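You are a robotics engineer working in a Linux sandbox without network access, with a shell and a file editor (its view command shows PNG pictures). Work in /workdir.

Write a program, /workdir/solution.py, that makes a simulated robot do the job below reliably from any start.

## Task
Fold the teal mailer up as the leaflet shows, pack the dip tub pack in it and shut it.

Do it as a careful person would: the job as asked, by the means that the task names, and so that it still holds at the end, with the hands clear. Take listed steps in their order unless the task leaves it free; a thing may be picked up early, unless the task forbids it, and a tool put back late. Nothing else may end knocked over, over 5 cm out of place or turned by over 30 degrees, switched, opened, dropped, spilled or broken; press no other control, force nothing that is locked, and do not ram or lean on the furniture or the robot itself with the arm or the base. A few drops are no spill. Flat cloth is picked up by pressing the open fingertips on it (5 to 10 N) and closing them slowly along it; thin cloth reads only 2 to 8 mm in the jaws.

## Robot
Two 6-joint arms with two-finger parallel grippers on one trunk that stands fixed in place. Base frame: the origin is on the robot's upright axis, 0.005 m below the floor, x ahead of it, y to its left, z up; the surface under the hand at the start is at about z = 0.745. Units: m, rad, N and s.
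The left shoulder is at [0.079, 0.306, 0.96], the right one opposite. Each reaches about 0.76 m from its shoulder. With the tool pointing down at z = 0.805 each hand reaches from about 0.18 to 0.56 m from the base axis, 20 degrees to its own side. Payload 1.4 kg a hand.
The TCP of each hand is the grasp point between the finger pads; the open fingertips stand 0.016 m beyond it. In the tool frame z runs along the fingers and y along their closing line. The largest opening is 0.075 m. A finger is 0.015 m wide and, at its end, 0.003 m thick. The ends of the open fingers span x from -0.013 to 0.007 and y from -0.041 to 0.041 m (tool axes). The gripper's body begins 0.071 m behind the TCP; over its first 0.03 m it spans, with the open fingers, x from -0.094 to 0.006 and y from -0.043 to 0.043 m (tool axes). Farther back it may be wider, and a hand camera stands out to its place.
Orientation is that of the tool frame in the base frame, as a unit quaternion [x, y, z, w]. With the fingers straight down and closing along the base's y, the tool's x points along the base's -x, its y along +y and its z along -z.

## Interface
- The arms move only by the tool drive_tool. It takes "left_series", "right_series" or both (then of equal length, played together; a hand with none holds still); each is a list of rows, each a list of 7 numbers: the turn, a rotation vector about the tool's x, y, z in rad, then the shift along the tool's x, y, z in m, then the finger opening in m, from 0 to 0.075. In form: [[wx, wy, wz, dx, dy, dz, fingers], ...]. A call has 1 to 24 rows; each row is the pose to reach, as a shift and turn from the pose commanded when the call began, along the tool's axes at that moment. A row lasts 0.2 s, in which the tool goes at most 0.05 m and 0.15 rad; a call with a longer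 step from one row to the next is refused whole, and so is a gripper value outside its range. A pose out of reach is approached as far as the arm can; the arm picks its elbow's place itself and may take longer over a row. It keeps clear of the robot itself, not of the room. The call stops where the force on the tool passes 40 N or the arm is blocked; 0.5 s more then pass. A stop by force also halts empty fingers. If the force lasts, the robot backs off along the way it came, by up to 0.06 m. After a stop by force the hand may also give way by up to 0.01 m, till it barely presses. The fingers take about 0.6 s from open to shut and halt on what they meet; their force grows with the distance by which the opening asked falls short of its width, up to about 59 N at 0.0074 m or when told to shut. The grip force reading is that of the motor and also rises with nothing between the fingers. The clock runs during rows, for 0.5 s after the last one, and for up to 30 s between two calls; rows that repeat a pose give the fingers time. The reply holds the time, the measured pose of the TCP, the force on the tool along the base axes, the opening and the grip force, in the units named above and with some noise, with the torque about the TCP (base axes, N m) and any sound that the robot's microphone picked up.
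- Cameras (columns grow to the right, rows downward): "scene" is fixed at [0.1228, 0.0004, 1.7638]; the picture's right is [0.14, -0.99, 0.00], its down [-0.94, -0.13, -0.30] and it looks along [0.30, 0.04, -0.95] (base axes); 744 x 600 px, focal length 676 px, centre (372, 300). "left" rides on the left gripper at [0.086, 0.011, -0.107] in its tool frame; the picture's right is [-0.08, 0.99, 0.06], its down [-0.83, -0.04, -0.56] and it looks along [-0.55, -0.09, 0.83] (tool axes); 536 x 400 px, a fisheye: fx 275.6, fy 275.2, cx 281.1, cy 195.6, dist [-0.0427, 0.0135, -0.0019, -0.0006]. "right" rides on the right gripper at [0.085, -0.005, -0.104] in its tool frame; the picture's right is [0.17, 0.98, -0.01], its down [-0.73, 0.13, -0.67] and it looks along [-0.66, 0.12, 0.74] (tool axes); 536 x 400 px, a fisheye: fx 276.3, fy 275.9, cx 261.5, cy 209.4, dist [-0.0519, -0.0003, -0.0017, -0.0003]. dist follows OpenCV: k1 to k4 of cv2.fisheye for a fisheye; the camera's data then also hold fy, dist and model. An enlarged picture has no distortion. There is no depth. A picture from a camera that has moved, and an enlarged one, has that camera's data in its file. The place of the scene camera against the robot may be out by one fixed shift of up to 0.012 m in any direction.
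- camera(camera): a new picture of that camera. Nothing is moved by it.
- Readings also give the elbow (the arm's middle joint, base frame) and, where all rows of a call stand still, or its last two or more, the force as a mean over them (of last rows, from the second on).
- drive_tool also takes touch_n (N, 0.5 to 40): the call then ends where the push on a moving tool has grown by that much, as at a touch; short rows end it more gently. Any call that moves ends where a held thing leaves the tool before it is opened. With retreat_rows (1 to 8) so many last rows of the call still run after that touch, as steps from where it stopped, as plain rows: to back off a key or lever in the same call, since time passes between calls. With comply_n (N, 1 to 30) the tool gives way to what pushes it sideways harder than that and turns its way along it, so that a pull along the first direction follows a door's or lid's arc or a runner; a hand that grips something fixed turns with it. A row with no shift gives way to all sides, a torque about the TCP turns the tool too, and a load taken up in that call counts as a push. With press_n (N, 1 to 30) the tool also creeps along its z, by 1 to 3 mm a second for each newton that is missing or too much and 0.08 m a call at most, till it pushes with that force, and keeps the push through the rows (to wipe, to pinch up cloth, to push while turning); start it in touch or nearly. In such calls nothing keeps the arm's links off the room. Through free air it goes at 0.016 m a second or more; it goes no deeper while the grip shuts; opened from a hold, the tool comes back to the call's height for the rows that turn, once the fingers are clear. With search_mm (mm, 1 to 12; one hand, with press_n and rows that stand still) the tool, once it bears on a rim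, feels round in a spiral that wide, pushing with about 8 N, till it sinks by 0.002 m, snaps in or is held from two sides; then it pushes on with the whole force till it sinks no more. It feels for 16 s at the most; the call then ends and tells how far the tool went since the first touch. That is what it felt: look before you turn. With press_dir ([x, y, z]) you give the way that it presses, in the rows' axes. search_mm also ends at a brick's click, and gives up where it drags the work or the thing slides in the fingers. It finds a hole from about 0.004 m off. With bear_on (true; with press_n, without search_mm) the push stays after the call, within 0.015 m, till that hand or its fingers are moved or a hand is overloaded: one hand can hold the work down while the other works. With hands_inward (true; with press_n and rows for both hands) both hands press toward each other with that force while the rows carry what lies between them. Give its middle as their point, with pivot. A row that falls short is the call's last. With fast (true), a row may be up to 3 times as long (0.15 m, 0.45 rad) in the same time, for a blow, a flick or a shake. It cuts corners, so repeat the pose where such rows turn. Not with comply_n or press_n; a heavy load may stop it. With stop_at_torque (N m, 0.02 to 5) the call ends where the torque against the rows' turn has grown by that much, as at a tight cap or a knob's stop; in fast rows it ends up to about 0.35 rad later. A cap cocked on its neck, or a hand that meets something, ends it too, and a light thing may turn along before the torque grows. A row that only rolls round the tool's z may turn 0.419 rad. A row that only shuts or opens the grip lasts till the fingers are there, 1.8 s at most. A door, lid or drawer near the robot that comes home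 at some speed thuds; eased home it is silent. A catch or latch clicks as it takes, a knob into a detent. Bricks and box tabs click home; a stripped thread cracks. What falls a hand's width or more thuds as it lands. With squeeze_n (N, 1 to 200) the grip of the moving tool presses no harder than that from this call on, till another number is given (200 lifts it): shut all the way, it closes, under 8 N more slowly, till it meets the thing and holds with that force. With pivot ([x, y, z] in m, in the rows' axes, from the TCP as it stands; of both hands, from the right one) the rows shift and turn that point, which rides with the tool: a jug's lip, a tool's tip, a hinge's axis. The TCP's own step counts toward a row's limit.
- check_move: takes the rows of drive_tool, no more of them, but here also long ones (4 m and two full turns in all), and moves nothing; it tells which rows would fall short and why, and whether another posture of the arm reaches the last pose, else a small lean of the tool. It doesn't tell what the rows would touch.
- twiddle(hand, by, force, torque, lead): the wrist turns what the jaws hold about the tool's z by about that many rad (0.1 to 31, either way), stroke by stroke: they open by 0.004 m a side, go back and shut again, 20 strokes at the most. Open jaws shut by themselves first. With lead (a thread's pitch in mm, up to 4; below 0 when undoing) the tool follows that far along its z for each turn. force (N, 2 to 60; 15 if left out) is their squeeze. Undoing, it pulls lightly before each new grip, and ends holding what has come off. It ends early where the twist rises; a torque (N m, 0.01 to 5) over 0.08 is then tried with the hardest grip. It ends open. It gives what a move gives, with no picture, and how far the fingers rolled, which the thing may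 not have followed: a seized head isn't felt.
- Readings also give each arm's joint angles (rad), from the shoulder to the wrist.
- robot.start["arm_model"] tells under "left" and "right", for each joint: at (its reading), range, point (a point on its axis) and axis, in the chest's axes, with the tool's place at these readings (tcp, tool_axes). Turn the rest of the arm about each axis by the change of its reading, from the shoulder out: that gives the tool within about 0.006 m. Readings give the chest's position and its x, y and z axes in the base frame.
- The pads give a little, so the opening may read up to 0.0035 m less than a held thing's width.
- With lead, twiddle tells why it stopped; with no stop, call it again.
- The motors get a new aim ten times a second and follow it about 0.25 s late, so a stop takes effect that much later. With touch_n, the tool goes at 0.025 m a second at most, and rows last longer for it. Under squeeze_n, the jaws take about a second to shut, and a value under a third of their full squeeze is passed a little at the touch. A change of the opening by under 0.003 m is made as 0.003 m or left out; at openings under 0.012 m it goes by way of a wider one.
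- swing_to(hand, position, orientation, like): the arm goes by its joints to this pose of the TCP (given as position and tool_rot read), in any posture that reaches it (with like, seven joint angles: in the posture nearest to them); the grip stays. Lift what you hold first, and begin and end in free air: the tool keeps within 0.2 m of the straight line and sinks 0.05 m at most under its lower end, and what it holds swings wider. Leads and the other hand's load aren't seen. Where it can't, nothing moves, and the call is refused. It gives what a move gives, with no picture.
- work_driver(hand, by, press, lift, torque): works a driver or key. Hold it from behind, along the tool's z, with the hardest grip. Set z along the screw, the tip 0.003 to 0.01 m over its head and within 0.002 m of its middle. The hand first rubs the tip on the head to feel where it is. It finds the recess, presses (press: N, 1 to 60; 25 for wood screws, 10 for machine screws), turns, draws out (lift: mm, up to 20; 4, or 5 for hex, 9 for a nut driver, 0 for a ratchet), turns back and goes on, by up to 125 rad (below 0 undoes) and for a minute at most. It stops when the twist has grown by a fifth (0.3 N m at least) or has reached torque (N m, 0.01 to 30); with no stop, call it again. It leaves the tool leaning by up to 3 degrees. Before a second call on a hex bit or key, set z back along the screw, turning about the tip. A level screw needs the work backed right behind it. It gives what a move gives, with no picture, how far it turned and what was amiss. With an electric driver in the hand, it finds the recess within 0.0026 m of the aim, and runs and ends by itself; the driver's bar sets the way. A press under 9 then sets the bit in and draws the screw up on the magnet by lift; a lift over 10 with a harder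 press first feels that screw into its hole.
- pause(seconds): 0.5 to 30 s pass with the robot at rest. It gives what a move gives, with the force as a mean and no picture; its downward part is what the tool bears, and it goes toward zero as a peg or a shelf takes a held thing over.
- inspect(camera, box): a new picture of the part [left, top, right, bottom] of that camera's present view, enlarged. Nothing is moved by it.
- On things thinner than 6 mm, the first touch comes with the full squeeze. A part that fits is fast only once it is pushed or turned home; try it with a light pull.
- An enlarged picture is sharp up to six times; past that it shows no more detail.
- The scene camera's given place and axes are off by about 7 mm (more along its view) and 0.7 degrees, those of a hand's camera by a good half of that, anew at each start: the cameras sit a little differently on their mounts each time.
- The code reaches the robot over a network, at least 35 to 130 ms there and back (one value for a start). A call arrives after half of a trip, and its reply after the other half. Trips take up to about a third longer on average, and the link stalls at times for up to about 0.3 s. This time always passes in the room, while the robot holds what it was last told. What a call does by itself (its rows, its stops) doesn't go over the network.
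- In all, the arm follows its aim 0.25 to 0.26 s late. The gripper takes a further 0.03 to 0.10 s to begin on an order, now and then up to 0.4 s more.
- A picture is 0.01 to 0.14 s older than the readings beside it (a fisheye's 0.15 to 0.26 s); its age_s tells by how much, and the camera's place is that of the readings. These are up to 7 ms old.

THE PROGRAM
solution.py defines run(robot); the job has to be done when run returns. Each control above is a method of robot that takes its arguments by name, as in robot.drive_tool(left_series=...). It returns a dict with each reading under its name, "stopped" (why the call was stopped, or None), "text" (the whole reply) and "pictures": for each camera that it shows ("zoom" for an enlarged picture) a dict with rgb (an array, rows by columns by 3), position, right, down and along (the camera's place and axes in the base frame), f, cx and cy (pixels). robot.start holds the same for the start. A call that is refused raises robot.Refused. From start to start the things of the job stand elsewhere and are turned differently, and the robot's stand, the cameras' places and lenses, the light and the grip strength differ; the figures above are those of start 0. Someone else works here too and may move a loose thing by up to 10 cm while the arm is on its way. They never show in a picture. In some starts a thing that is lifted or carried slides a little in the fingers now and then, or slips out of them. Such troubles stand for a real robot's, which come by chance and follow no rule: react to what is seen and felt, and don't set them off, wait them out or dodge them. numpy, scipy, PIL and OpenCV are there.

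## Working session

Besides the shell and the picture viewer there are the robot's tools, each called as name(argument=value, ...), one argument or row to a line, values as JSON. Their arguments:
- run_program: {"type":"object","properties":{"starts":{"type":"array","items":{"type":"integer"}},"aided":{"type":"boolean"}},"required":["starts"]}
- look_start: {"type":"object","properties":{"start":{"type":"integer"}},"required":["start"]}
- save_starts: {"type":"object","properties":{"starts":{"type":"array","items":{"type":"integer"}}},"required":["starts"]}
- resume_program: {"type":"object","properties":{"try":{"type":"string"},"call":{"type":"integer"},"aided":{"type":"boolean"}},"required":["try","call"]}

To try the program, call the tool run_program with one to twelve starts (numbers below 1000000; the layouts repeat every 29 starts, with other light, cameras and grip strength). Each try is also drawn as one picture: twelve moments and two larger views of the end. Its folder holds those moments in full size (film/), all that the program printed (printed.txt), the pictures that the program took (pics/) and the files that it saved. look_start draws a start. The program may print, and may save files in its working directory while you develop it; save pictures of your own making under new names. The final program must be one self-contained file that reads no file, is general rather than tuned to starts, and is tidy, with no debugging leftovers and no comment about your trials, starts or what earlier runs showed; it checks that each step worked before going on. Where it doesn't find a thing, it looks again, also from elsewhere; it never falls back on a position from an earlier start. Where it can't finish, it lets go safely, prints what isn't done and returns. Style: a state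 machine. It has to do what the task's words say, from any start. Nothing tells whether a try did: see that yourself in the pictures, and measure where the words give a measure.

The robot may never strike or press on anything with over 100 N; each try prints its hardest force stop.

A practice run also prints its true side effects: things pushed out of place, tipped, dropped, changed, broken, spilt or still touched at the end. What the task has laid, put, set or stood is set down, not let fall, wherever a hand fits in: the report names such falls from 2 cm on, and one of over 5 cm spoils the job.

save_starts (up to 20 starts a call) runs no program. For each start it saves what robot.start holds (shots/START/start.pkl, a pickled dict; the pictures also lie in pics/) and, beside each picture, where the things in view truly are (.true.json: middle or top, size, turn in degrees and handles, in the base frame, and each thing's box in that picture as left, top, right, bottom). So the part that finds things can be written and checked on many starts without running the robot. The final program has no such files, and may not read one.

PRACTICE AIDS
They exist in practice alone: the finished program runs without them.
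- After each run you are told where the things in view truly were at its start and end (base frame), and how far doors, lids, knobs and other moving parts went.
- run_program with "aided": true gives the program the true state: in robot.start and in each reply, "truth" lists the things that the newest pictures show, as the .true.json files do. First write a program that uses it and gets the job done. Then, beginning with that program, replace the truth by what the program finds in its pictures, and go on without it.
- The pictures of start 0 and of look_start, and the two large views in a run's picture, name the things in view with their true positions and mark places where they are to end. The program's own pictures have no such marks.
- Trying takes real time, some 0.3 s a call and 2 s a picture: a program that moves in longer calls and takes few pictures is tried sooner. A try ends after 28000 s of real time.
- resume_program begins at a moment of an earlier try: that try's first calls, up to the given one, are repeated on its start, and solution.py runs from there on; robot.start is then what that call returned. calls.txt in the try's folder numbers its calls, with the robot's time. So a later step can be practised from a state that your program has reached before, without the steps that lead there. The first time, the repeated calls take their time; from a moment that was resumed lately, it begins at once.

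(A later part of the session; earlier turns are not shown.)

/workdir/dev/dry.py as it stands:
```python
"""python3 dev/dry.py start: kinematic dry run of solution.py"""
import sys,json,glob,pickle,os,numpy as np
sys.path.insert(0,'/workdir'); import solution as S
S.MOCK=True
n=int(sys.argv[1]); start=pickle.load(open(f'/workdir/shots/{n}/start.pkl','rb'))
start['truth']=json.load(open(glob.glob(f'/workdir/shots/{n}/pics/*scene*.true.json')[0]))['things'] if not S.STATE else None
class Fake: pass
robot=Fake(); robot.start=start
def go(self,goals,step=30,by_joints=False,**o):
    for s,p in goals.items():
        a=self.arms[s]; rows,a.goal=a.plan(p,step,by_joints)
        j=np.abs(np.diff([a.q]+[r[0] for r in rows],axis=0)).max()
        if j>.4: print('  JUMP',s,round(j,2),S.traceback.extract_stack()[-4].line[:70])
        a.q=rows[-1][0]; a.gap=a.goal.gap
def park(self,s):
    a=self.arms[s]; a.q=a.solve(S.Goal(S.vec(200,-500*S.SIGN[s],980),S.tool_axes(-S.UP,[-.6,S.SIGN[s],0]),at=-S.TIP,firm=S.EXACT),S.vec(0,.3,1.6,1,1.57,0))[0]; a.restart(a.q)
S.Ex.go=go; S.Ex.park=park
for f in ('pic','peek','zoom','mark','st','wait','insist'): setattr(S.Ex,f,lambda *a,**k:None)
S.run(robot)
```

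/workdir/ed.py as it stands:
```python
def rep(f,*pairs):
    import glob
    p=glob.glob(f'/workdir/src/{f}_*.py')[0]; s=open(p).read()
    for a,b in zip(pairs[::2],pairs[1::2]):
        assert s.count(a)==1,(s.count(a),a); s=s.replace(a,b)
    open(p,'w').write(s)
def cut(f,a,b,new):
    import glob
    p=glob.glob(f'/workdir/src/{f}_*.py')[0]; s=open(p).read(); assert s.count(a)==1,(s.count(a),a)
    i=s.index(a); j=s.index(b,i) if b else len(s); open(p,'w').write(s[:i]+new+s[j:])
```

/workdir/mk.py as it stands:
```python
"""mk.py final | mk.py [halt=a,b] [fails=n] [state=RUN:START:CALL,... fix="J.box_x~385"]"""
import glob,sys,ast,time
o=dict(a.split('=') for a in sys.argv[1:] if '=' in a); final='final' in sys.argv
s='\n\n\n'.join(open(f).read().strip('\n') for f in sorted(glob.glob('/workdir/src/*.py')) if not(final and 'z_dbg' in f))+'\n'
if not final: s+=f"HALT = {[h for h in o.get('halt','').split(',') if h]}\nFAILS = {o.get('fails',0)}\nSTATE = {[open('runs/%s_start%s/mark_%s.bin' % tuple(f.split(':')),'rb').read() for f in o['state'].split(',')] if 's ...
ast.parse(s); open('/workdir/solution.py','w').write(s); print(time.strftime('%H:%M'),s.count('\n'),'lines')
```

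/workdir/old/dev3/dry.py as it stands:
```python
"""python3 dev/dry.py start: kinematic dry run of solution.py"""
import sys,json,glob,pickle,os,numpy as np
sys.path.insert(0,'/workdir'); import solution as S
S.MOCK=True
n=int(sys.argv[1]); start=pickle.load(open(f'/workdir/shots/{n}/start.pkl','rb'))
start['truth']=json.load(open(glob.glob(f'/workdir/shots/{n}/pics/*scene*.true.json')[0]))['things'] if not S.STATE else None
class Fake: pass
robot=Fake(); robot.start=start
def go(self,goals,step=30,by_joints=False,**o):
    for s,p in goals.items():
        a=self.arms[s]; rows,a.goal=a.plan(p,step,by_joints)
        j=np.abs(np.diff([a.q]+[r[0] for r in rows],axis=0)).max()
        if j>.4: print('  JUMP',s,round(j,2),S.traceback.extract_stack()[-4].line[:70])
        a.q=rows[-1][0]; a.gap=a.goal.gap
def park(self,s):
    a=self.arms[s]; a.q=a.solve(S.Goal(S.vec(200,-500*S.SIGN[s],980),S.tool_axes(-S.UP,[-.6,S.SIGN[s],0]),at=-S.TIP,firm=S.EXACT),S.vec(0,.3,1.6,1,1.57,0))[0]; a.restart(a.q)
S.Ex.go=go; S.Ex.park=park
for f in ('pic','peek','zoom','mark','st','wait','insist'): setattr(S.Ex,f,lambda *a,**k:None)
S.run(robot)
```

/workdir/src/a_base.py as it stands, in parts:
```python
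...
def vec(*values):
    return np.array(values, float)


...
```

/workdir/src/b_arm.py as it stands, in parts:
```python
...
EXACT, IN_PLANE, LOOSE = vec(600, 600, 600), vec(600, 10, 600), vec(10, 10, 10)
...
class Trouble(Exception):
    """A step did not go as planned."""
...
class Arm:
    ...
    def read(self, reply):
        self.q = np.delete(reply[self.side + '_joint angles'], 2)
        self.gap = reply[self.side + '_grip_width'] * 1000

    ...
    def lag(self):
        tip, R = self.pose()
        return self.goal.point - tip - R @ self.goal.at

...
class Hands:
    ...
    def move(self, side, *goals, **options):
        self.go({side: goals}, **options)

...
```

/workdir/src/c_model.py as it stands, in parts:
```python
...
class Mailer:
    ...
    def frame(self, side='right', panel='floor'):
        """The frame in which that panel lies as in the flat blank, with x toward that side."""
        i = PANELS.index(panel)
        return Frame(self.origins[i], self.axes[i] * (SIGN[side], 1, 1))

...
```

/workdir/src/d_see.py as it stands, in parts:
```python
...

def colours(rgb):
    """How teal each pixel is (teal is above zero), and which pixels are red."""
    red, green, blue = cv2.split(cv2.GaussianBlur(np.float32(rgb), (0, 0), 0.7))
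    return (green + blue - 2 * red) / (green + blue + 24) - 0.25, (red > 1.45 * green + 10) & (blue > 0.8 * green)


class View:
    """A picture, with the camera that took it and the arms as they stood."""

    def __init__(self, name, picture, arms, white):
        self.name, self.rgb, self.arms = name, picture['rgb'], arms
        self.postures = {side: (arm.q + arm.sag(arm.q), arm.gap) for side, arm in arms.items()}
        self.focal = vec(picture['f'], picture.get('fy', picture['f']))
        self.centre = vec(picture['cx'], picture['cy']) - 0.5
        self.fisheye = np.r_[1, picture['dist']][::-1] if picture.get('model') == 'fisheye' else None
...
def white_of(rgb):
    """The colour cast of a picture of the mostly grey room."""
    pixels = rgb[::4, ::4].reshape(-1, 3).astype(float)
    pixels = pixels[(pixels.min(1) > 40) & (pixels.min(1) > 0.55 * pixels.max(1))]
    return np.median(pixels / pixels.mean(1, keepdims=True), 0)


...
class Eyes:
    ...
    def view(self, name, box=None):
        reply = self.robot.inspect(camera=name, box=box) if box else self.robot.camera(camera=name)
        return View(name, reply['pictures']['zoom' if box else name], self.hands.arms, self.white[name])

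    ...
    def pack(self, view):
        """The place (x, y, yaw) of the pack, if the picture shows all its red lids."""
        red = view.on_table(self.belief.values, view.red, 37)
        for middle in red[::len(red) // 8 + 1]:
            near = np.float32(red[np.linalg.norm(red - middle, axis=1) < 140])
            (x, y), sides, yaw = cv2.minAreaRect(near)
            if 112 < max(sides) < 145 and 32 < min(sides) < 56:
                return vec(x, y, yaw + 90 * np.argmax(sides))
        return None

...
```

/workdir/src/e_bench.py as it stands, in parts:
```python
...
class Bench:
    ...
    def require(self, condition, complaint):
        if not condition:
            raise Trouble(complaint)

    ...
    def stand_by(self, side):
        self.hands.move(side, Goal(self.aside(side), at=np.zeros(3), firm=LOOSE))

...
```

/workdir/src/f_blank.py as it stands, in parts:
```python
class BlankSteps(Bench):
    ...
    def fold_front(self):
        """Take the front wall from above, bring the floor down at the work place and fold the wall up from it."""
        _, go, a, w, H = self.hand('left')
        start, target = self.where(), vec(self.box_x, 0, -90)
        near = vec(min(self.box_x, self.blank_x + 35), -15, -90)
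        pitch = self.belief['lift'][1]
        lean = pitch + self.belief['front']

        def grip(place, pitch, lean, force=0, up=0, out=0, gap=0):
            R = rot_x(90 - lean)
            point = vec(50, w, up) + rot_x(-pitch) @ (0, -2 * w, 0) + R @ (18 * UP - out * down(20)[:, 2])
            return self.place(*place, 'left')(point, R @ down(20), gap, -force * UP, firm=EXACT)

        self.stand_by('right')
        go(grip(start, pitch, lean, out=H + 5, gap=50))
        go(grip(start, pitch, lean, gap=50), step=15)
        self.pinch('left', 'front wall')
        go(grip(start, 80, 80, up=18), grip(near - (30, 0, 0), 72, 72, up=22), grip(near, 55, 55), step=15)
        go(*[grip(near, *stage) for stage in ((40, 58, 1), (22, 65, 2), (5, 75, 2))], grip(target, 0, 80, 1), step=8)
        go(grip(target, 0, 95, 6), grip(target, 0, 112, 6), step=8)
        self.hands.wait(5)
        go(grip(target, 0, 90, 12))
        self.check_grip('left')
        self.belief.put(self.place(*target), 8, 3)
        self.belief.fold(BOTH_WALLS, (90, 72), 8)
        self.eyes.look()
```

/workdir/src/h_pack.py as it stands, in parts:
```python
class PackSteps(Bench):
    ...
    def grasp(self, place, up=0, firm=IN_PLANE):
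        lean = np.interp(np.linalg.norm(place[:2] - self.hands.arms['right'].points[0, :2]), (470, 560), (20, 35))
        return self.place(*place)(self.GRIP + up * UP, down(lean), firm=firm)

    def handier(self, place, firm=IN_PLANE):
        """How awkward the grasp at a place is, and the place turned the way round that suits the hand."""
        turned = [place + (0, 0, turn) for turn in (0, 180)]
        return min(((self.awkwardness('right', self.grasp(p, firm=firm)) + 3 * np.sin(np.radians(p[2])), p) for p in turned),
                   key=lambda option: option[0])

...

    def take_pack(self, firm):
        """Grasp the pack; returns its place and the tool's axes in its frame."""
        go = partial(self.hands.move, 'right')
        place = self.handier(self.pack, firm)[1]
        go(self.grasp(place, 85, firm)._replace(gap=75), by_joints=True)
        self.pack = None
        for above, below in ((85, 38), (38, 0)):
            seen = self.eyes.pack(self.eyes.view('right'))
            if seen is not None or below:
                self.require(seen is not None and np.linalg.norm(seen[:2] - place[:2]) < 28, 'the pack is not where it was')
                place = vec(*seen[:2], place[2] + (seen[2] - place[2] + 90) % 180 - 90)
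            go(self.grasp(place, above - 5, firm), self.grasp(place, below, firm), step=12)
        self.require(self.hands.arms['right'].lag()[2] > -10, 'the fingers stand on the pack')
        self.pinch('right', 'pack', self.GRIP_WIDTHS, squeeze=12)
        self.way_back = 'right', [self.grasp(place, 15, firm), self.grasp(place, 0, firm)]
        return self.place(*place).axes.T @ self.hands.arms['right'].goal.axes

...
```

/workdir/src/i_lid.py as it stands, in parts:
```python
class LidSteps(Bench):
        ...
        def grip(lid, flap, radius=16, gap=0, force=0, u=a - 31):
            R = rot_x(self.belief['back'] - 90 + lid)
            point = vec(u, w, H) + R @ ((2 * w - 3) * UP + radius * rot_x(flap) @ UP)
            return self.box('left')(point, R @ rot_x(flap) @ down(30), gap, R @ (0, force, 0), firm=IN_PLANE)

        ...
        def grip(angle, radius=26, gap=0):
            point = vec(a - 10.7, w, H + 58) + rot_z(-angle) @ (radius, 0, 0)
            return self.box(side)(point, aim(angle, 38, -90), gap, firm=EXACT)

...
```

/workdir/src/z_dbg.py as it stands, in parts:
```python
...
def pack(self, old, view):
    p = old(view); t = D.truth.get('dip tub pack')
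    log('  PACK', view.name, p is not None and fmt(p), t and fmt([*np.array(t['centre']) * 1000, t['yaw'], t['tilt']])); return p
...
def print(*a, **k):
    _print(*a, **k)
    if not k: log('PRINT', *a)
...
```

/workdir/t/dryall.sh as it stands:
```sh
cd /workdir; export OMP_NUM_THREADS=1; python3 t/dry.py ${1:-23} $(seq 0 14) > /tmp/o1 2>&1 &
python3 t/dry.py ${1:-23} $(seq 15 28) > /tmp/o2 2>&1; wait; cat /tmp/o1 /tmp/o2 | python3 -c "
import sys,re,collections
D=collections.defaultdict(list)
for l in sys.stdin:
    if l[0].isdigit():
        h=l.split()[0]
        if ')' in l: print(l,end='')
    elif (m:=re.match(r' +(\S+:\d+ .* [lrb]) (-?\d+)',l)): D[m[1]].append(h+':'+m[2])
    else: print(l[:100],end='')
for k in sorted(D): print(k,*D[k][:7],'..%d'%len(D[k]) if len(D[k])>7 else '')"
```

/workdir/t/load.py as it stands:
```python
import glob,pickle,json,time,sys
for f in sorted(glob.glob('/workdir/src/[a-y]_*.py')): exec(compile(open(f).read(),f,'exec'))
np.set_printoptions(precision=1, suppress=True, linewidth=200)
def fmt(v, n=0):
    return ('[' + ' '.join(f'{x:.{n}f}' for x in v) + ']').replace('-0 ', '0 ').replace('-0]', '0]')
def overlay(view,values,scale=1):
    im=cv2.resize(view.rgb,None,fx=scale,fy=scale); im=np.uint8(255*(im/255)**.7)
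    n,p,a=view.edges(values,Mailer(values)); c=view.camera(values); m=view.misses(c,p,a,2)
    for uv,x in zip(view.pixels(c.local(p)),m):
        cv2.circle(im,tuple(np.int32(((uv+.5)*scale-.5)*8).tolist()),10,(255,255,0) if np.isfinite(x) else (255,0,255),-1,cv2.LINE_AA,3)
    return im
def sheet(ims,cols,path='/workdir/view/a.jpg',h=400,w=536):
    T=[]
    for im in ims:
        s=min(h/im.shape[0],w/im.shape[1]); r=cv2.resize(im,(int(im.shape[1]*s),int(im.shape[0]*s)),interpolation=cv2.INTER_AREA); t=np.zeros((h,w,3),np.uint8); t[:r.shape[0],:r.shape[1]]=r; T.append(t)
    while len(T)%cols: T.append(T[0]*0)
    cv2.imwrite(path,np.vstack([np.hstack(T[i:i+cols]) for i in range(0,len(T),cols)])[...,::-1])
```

View /workdir/runs/091_start17/pics/063_right.png

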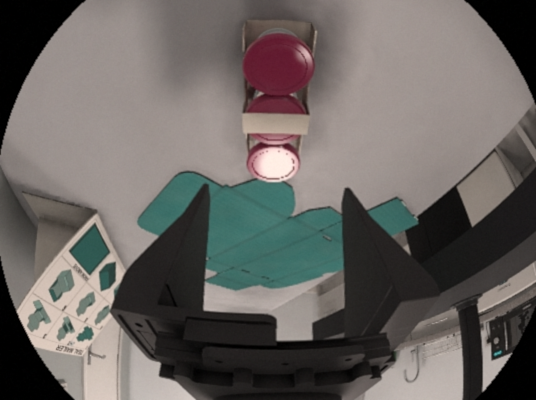

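```bash
cd /workdir && cat > t/glare2.py <<'EOF'
exec(open('/workdir/t/load.py').read())
import os
from multiprocessing import Pool
def red2(rgb):
    red, green, blue = cv2.split(cv2.GaussianBlur(np.float32(rgb), (0, 0), 0.7))
    deep = (red > 1.45 * green + 10) & (blue > 0.8 * green)
    pale = ((red > 1.1 * green + 8) & (blue > green)) | (np.minimum(red, blue) > max(205, 1.25 * np.percentile(red, 80)))
    n, labels = cv2.connectedComponents(np.uint8(deep | pale))
    return np.isin(labels, labels[deep]), deep
def rect(j, mask):
    c = vec(j['cx'], j['cy']) - .5; f = vec(j['f'], j.get('fy', j['f']))
    flat = (np.argwhere(cv2.erode(np.uint8(mask), np.ones((3, 3))))[:, ::-1] - c) / f
    if len(flat) < 20: return None
    r = np.linalg.norm(flat, axis=1) + 1e-12; angle = np.arctan(r)
    if j.get('model') == 'fisheye':
        k = np.r_[1, j['dist']][::-1]
        for _ in range(12): angle = r / np.polyval(k, np.minimum(angle, 1.4) ** 2)
    A = np.column_stack([j[k] for k in ('right', 'down', 'along')]); o = vec(*j['position']) * 1000
    rays = np.c_[flat * (np.sin(angle) / r)[:, None], np.cos(angle)] @ A.T
    p = o[:2] + rays[:, :2] * ((778 - o[2]) / np.minimum(rays[:, 2:], -0.01))
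    p = p[np.all(np.abs(p - (600, 50)) < (450, 600), 1)]
    if len(p) < 20: return None
    m = np.median(p, 0); near = np.float32(p[np.linalg.norm(p - m, axis=1) < 140])
    if len(near) < 20: return None
    (x, y), s, yaw = cv2.minAreaRect(near)
    return vec(x, y, max(s), min(s))
def job(d):
    out = []
    L = [l for l in open(d + '/calls.txt')] if os.path.exists(d + '/calls.txt') else []
    pics = sorted(glob.glob(d + '/pics/*.png'), key=lambda p: int(os.path.basename(p).split('_')[0]))
    names = {os.path.basename(p)[:-4] for p in pics}
    wh = {}
    for cam in ('right', 'scene'):
        p = [p for p in pics if p.endswith(cam + '.png')]
        if p: wh[cam] = white_of(cv2.imread(p[0])[..., ::-1])
    for p in pics:
        n, cam = os.path.basename(p)[:-4].split('_')
        if cam == 'right' and '%03d_left' % (int(n) - 1) in names or cam not in ('right', 'scene') or int(n) == 0: continue
        j = json.load(open(p[:-4] + '.json')); im = cv2.imread(p)[..., ::-1] / wh[cam]
        b, a = red2(im); out.append((p[14:], cam, rect(j, a), rect(j, b)))
    return out
if __name__ == '__main__':
    R = sum(Pool(8).map(job, sorted(glob.glob('/workdir/runs/08[4-9]_*') + glob.glob('/workdir/runs/09*'))), [])
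    for cam in ('scene', 'right'):
        D = [(p, a, b) for p, c, a, b in R if c == cam and a is not None and b is not None]
        d = np.array([b - a for p, a, b in D]); print(cam, len(D), 'median diff', np.median(d, 0), 'L', np.percentile([a[2] for p, a, b in D], (5, 50, 95)))
        for p, a, b in D:
            if np.abs(b - a - np.median(d, 0)).max() > 5: print('  ', p, fmt(a), fmt(b))
EOF
python3 t/glare2.py | head -70
```

```text
scene 255 median diff [ 0.4 -0.   2.5  2.2] L [ 79.7 128.2 131.6]
   085_start22/pics/047_scene.png [310 63 20 11] [311 56 41 14]
right 160 median diff [0.6 0.3 3.1 1.4] L [ 98.7 127.2 160.5]
   085_start3/pics/058_right.png [668 -239 101 40] [669 -251 125 42]
   087_start11/pics/238_right.png [609 -199 167 45] [611 -199 179 50]
   087_start3/pics/057_right.png [668 -238 100 39] [669 -249 123 42]
   088_start12/pics/086_right.png [590 -222 130 38] [591 -221 139 44]
   088_start12/pics/116_right.png [591 -220 129 38] [592 -221 138 46]
   088_start20/pics/058_right.png [676 -20 172 57] [675 -18 178 72]
   088_start20/pics/075_right.png [675 34 220 110] [704 25 218 117]
   088_start20/pics/092_right.png [678 43 204 111] [672 49 216 128]
   088_start22/pics/529_right.png [563 -239 126 40] [565 -239 134 45]
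   088_start8/pics/058_right.png [674 -13 158 48] [676 -6 175 52]
   089_start12/pics/084_right.png [595 -219 130 38] [596 -218 138 46]
   089_start12/pics/114_right.png [593 -218 129 38] [595 -219 137 46]
   089_start12/pics/501_right.png [593 -219 130 36] [594 -219 137 44]
   089_start3/pics/057_right.png [668 -231 95 40] [669 -244 123 42]
   091_start17/pics/051_right.png [460 -267 98 40] [458 -254 125 42]
   091_start17/pics/063_right.png [460 -266 99 41] [458 -253 126 42]
   091_start17/pics/075_right.png [460 -266 99 41] [458 -254 126 42]
   091_start17/pics/087_right.png [460 -266 99 41] [458 -252 129 42]
   091_start3/pics/057_right.png [666 -230 91 39] [667 -244 121 41]
```

```bash
cd /workdir && cat > t/glare3.py <<'EOF'
exec(open('/workdir/t/glare2.py').read().split("def job")[0])
ims=[]
for p in sys.argv[1:]:
    d,f=p.split('/'); cam=f.split('_')[1]
    wh=white_of(cv2.imread(sorted(glob.glob(f'runs/{d}/pics/*_{cam}.png'))[0])[...,::-1]); im=cv2.imread(f'runs/{d}/pics/{f}.png')[...,::-1]
    b,a=red2(im/wh); o=im.copy(); o[b]=(255,255,0); o[a]=(0,0,255); y,x=np.median(np.argwhere(a),0).astype(int)
    cr=lambda m: cv2.resize(m[max(0,y-110):max(0,y-110)+240,max(0,x-70):x+70],None,fx=1.6,fy=1.6)
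    ims+= [cr(im),cr(o)]
sheet(ims,6,h=384,w=224)
EOF
python3 t/glare3.py 089_start12/084_right 091_start3/057_right 088_start22/529_right
```

```text
(no output)
```

View /workdir/view/a.jpg

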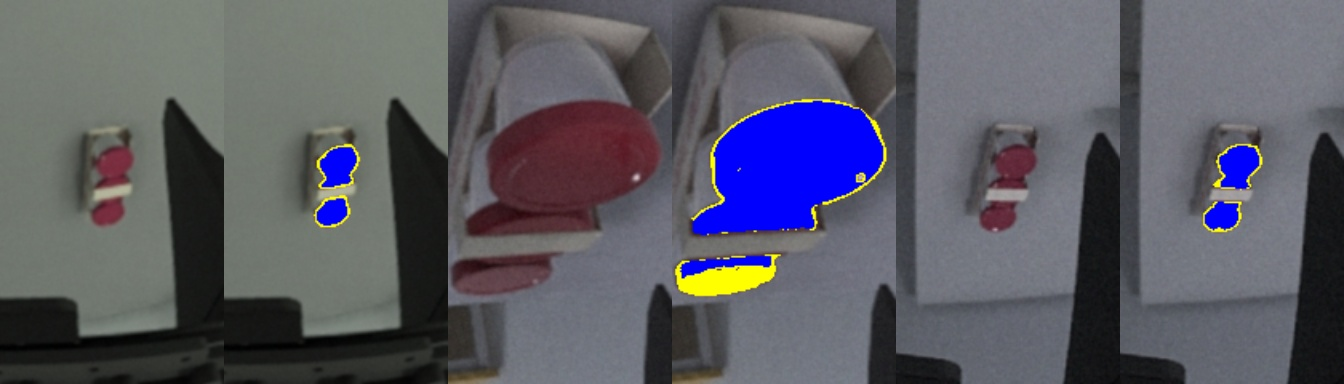

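```bash
cd /workdir && python3 - <<'EOF'
from ed import *
cut('d','def colours(rgb):','class View:','''def colours(rgb):
    """How teal each pixel is (teal is above zero), and which pixels are red or glare on red."""
    red, green, blue = cv2.split(cv2.GaussianBlur(np.float32(rgb), (0, 0), 0.7))
    deep = (red > 1.45 * green + 10) & (blue > 0.8 * green)
    pink = (red > 1.1 * green + 8) & (blue > green)
    glare = np.minimum(red, blue) > max(205, 1.25 * np.percentile(red, 80))
    patches = cv2.connectedComponents(np.uint8(deep | pink | glare))[1]
    return (green + blue - 2 * red) / (green + blue + 24) - 0.25, np.isin(patches, patches[deep])


''')
rep('d','112 < max(sides) < 145 and 32 < min(sides) < 56','115 < max(sides) < 150 and 33 < min(sides) < 58')
cut('h','    def take_pack(self, firm):',"        self.require(self.hands.arms['right'].lag()[2] > -10",'''    def sight_pack(self, place, heights, firm):
        """The pack's place as the right hand sees it from the first of these heights that shows it whole."""
        for up in heights:
            self.hands.move('right', self.grasp(place, up, firm), step=12)
            seen = self.eyes.pack(self.eyes.view('right'))
            if seen is not None:
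                self.require(np.linalg.norm(seen[:2] - place[:2]) < 28, 'the pack has been moved')
                return vec(*seen[:2], place[2] + (seen[2] - place[2] + 90) % 180 - 90)
        raise Trouble('the pack is not where it was')

    def take_pack(self, firm):
        """Grasp the pack; returns the tool's axes in its frame."""
        go = partial(self.hands.move, 'right')
        place, self.pack = self.handier(self.pack, firm)[1], None
        go(self.grasp(place, 90, firm)._replace(gap=75), by_joints=True)
        place = self.sight_pack(place, (85, 60, 120), firm)
        go(self.grasp(place, 70, firm), step=12)
        place = self.sight_pack(place, (38, 60, 85, 120), firm)
        go(self.grasp(place, 33, firm), self.grasp(place, 0, firm), step=12)
''')
rep('f',"""        self.stand_by('right')
        go(grip(start, pitch, lean, out=H + 5""","""        self.hands.move('right', self.place(*near)([a + 2 * H + 75, -30, 130], firm=LOOSE))
        go(grip(start, pitch, lean, out=H + 5""")
EOF
sh t/dryall.sh 2>&1 | tail -40; cat t/dry.py | head -80
```

```text
fold_ear:25 PACK r 0:-13 2:-11 3:-13 4:-12 5:-13 6:-15 7:-14 ..23
fold_ear:26 PACK r 0:-14 2:-15 4:-14 5:-14 11:-14 13:-14 14:-13 ..13
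fold_flap:22 ARMS b 1:4 22:-0 23:6 25:3 
fold_flap:22 dev l 1:24 23:23 25:26 27:24 
fold_flap:24 ARMS b 1:4 22:-0 23:6 25:3 
fold_flap:25 dev l 19:23 
park_pack:76 jump r 3:131 8:46 
sight_pack:41 dev r 20:24 
"""kinematic dry run: dry.py start..."""
exec(open('/workdir/t/load.py').read())
import traceback
class Fake: Refused=KeyError
def caller(): return next(f'{f.name}:{f.lineno}' for f in traceback.extract_stack()[-2::-1] if f.name not in ('go','move','<lambda>','plan','<dictcomp>','say','turn_for','stand_by','free','let_go'))
def say(kind,side,value,text=''):
    k=(caller(),kind,side[0])
    if value>SAID.get(k,(-1e9,))[0]: SAID[k]=(value,text)
def go(self,goals,step=30,by_joints=False,**o):
    paths={}
    for s,p in goals.items():
        a=self.arms[s]; qs=[a.q]
        for g in p:
            try: rows,a.goal=a.plan([g],step,by_joints)
            except Trouble as e:
                g2=Goal(*[old if new is None else new for old,new in zip(a.goal,g._replace(firm=LOOSE) if g.axes is not None and g.firm is None else g)]); q,u=a.solve(g2,None if by_joints else a.q)
                say('UNMET',s,u,fmt(q,1)); a.goal=g2._replace(axes=a.pose(q)[1]); rows=[(q-a.offset,g2.gap,g2.force)]
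            a.row=rows[-1]; a.q=rows[-1][0]; qs+=[r[0] for r in rows]
            if g.axes is not None:
                d=np.degrees(log_rot(g.axes.T@a.goal.axes))
                if np.linalg.norm(d)>DEV and not by_joints: say('dev',s,np.linalg.norm(d),fmt(d))
        j=np.abs(np.diff(qs,axis=0)).max()
        if j>.45: say('jump',s,j*100)
        if os.environ.get('SHOW') and any(f.name==os.environ['SHOW'] for f in traceback.extract_stack()): print(caller(),s[0],fmt(qs[-1],2))
        a.gap=a.goal.gap+2*(a.goal.gap==0 and (J.holds[s] not in (None,'ears','floor') or caller().startswith('pinch:'))); paths[s]=qs
    for i in range(0,max(map(len,paths.values()))+1,2):
        v=View.__new__(View); v.name='scene'; v.arms=self.arms; v.postures={s:(paths[s][min(i,len(paths[s])-1)] if s in paths else a.q,a.gap) for s,a in self.arms.items()}
        L,R=np.split(View.balls(v,J.belief.values),2); d=(np.linalg.norm(L[:,None,:3]-R[:,:3],axis=2)-L[:,3:]-R[:,3]).min()
        if d<5: say('ARMS','both',-d)
        for s,B in (('left',L),('right',R)):
            d=min([-cv2.pointPolygonTest(lf,tuple(b[:2]),True)-b[3]+max(0,b[2]-780)*.3 for b in B])
            if d<15 and s in paths: say('LEAFLET',s,-d)
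        if 'right' in paths and not any(f.name in ('take_pack','put_pack_in','park_pack') for f in traceback.extract_stack()) and not(J.surveyed and J.pack is not None and J.locked=={'left','right'} and J.is_packed()):
            tip,Rr=self.arms['right'].pose(self.arms['right'].true(v.postures['right'][0])); g=self.arms['right'].gap/2
            P=np.array([vec(0,k*(g+3),0)*(1-t)+t*vec(x,k*(g+18),-60) for t in np.linspace(0,1,7) for k in (1,-1) for x in (6,-44,-94)]+list(HULL)+[(88,k*20,-124) for k in (1,-1)]+[(108,0,-124)])
            P=np.abs(J.place(*W.pack).local(tip+P@Rr.T))-(68,24,38); d=np.where(P.max(1)>0,np.linalg.norm(np.maximum(P,0),axis=1),P.max(1)).min()
            if d<15: say('PACK','right',-d)
        if HIT:
            M=Mailer(J.belief.values); P=[(k,c.mean(0)+t*(p-c.mean(0))) for k,c in enumerate(M.corners) for p in M.points[EDGE_PANEL==k][::3] for t in (.2,.6)]
            pts=np.vstack([M.points,[p for _,p in P]]); pan=np.r_[EDGE_PANEL,[k for k,_ in P]]
            for s,B in (('left',L),('right',R)):
                if s not in paths: continue
                for name,b in (('fin',B[[3,4,8,9]]-(0,0,0,6)),('body',B[10:])):
                    D=(np.linalg.norm(b[:,None,:3]-pts,axis=2)-b[:,3:]).min(0)
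                    if D.min()<HIT: say(name+' '+PANELS[pan[D.argmin()]],s,-D.min())
Hands.clicks=property(lambda s:2,lambda s,v:None); Hands.go=go; Hands.wait=lambda s,t:None
def park(self,s):
    a=self.arms[s]; a.q=a.solve(Goal(vec(200,-500*SIGN[s],980),tool_axes(-UP,[-.6,SIGN[s],0]),at=-TIP,firm=EXACT),vec(0,.3,1.6,1,1.57,0))[0]; a.restart(a.q)
Hands.park=park; Bench.require=lambda *a:None
for f in ('find','calibrate'): setattr(Eyes,f,lambda *a:None)
def look0(e,shift=0,hinges=(),choices=()):
    if choices: e.belief.fold(hinges,choices[0],4)
Eyes.look=look0
Eyes.pack=lambda s,v: W.pack.copy()
old=PackSteps.set_pack_down
def spd(self,goal):
    old(self,goal); y=goal.axes[:,1]; W.pack=vec(*goal.point[:2],np.degrees(np.arctan2(y[1],y[0]))+90)
PackSteps.set_pack_down=spd
DEV=float(sys.argv[1]); import os; HIT=float(os.environ.get('HIT',0)); NOISE=int(os.environ.get('NOISE',0))
for n in map(int,sys.argv[2:]):
    s=pickle.load(open(f'shots/{n}/start.pkl','rb')); T={t['name']:t for f in sorted(glob.glob(f'shots/{n}/pics/*.true.json')) for t in json.load(open(f))['things']}
    r=Fake(); r.start=s; r.camera=lambda camera:s; J=Job(r); e=J.eyes; W=Fake(); SAID={}
    e.overview=e.view('scene'); e.belief.search(e.overview); e.take_in([e.overview]); lf=e.leaflet(); e.leaflet=lambda:lf; e.view=lambda *a:None
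    m=T['teal mailer']; J.belief.values[4:6]+=np.array(m['centre'][:2])*1000-J.where()[:2]-(5,0); J.belief.values[3]=m['centre'][2]*1000-4
    for a in J.hands.arms.values(): a.table=J.belief.values[3]
    if NOISE:
        rng=np.random.default_rng(n+100*NOISE)
        for a in J.hands.arms.values():
            for k in (' joints',' base'): J.belief.values[INDEX[a.side+k]]+=rng.normal(0,1,6)*SPREADS[a.side+k]
            a.recalibrate(J.belief[a.side+' joints'],J.belief[a.side+' base'],a.table)
        def jiggle(*a): look0(*a); J.belief.values[4:7]+=rng.normal(0,1,3)*((8,8,4) if J.belief['lift'][1]>20 else (2,2,.7))
        Eyes.look=jiggle
    t=T['dip tub pack']; W.pack=vec(t['centre'][0]*1000-5,t['centre'][1]*1000,t['yaw']); head=f"{n} {fmt(J.where())} pack{fmt(W.pack)}"
    while (st:=J.next_state()) and J.tries[st]<2:
        J.tries[st]+=1; getattr(J,st[0])(*st[1:])
        if st[0]=='shut_lid': J.belief.fold(('lid','flap'),(91,88) if J.tries[st]>1 else (54,50),4)
        if st[0]=='align': J.belief.put(J.place(J.blank_x,70,-92),1,1)
        if st[0]=='park_pack': head+='>'+fmt(W.pack)
    print(head,f'x{J.blank_x:.0f}/{J.box_x:.0f}',st or '')
    for k,(v,text) in SAID.items(): print('   ',*k,f'{v:.0f}',text)
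```

```bash
cd /workdir && python3 mk.py fails=3 && cp -r src old_src_092
```

```text
21:19 1818 lines
```

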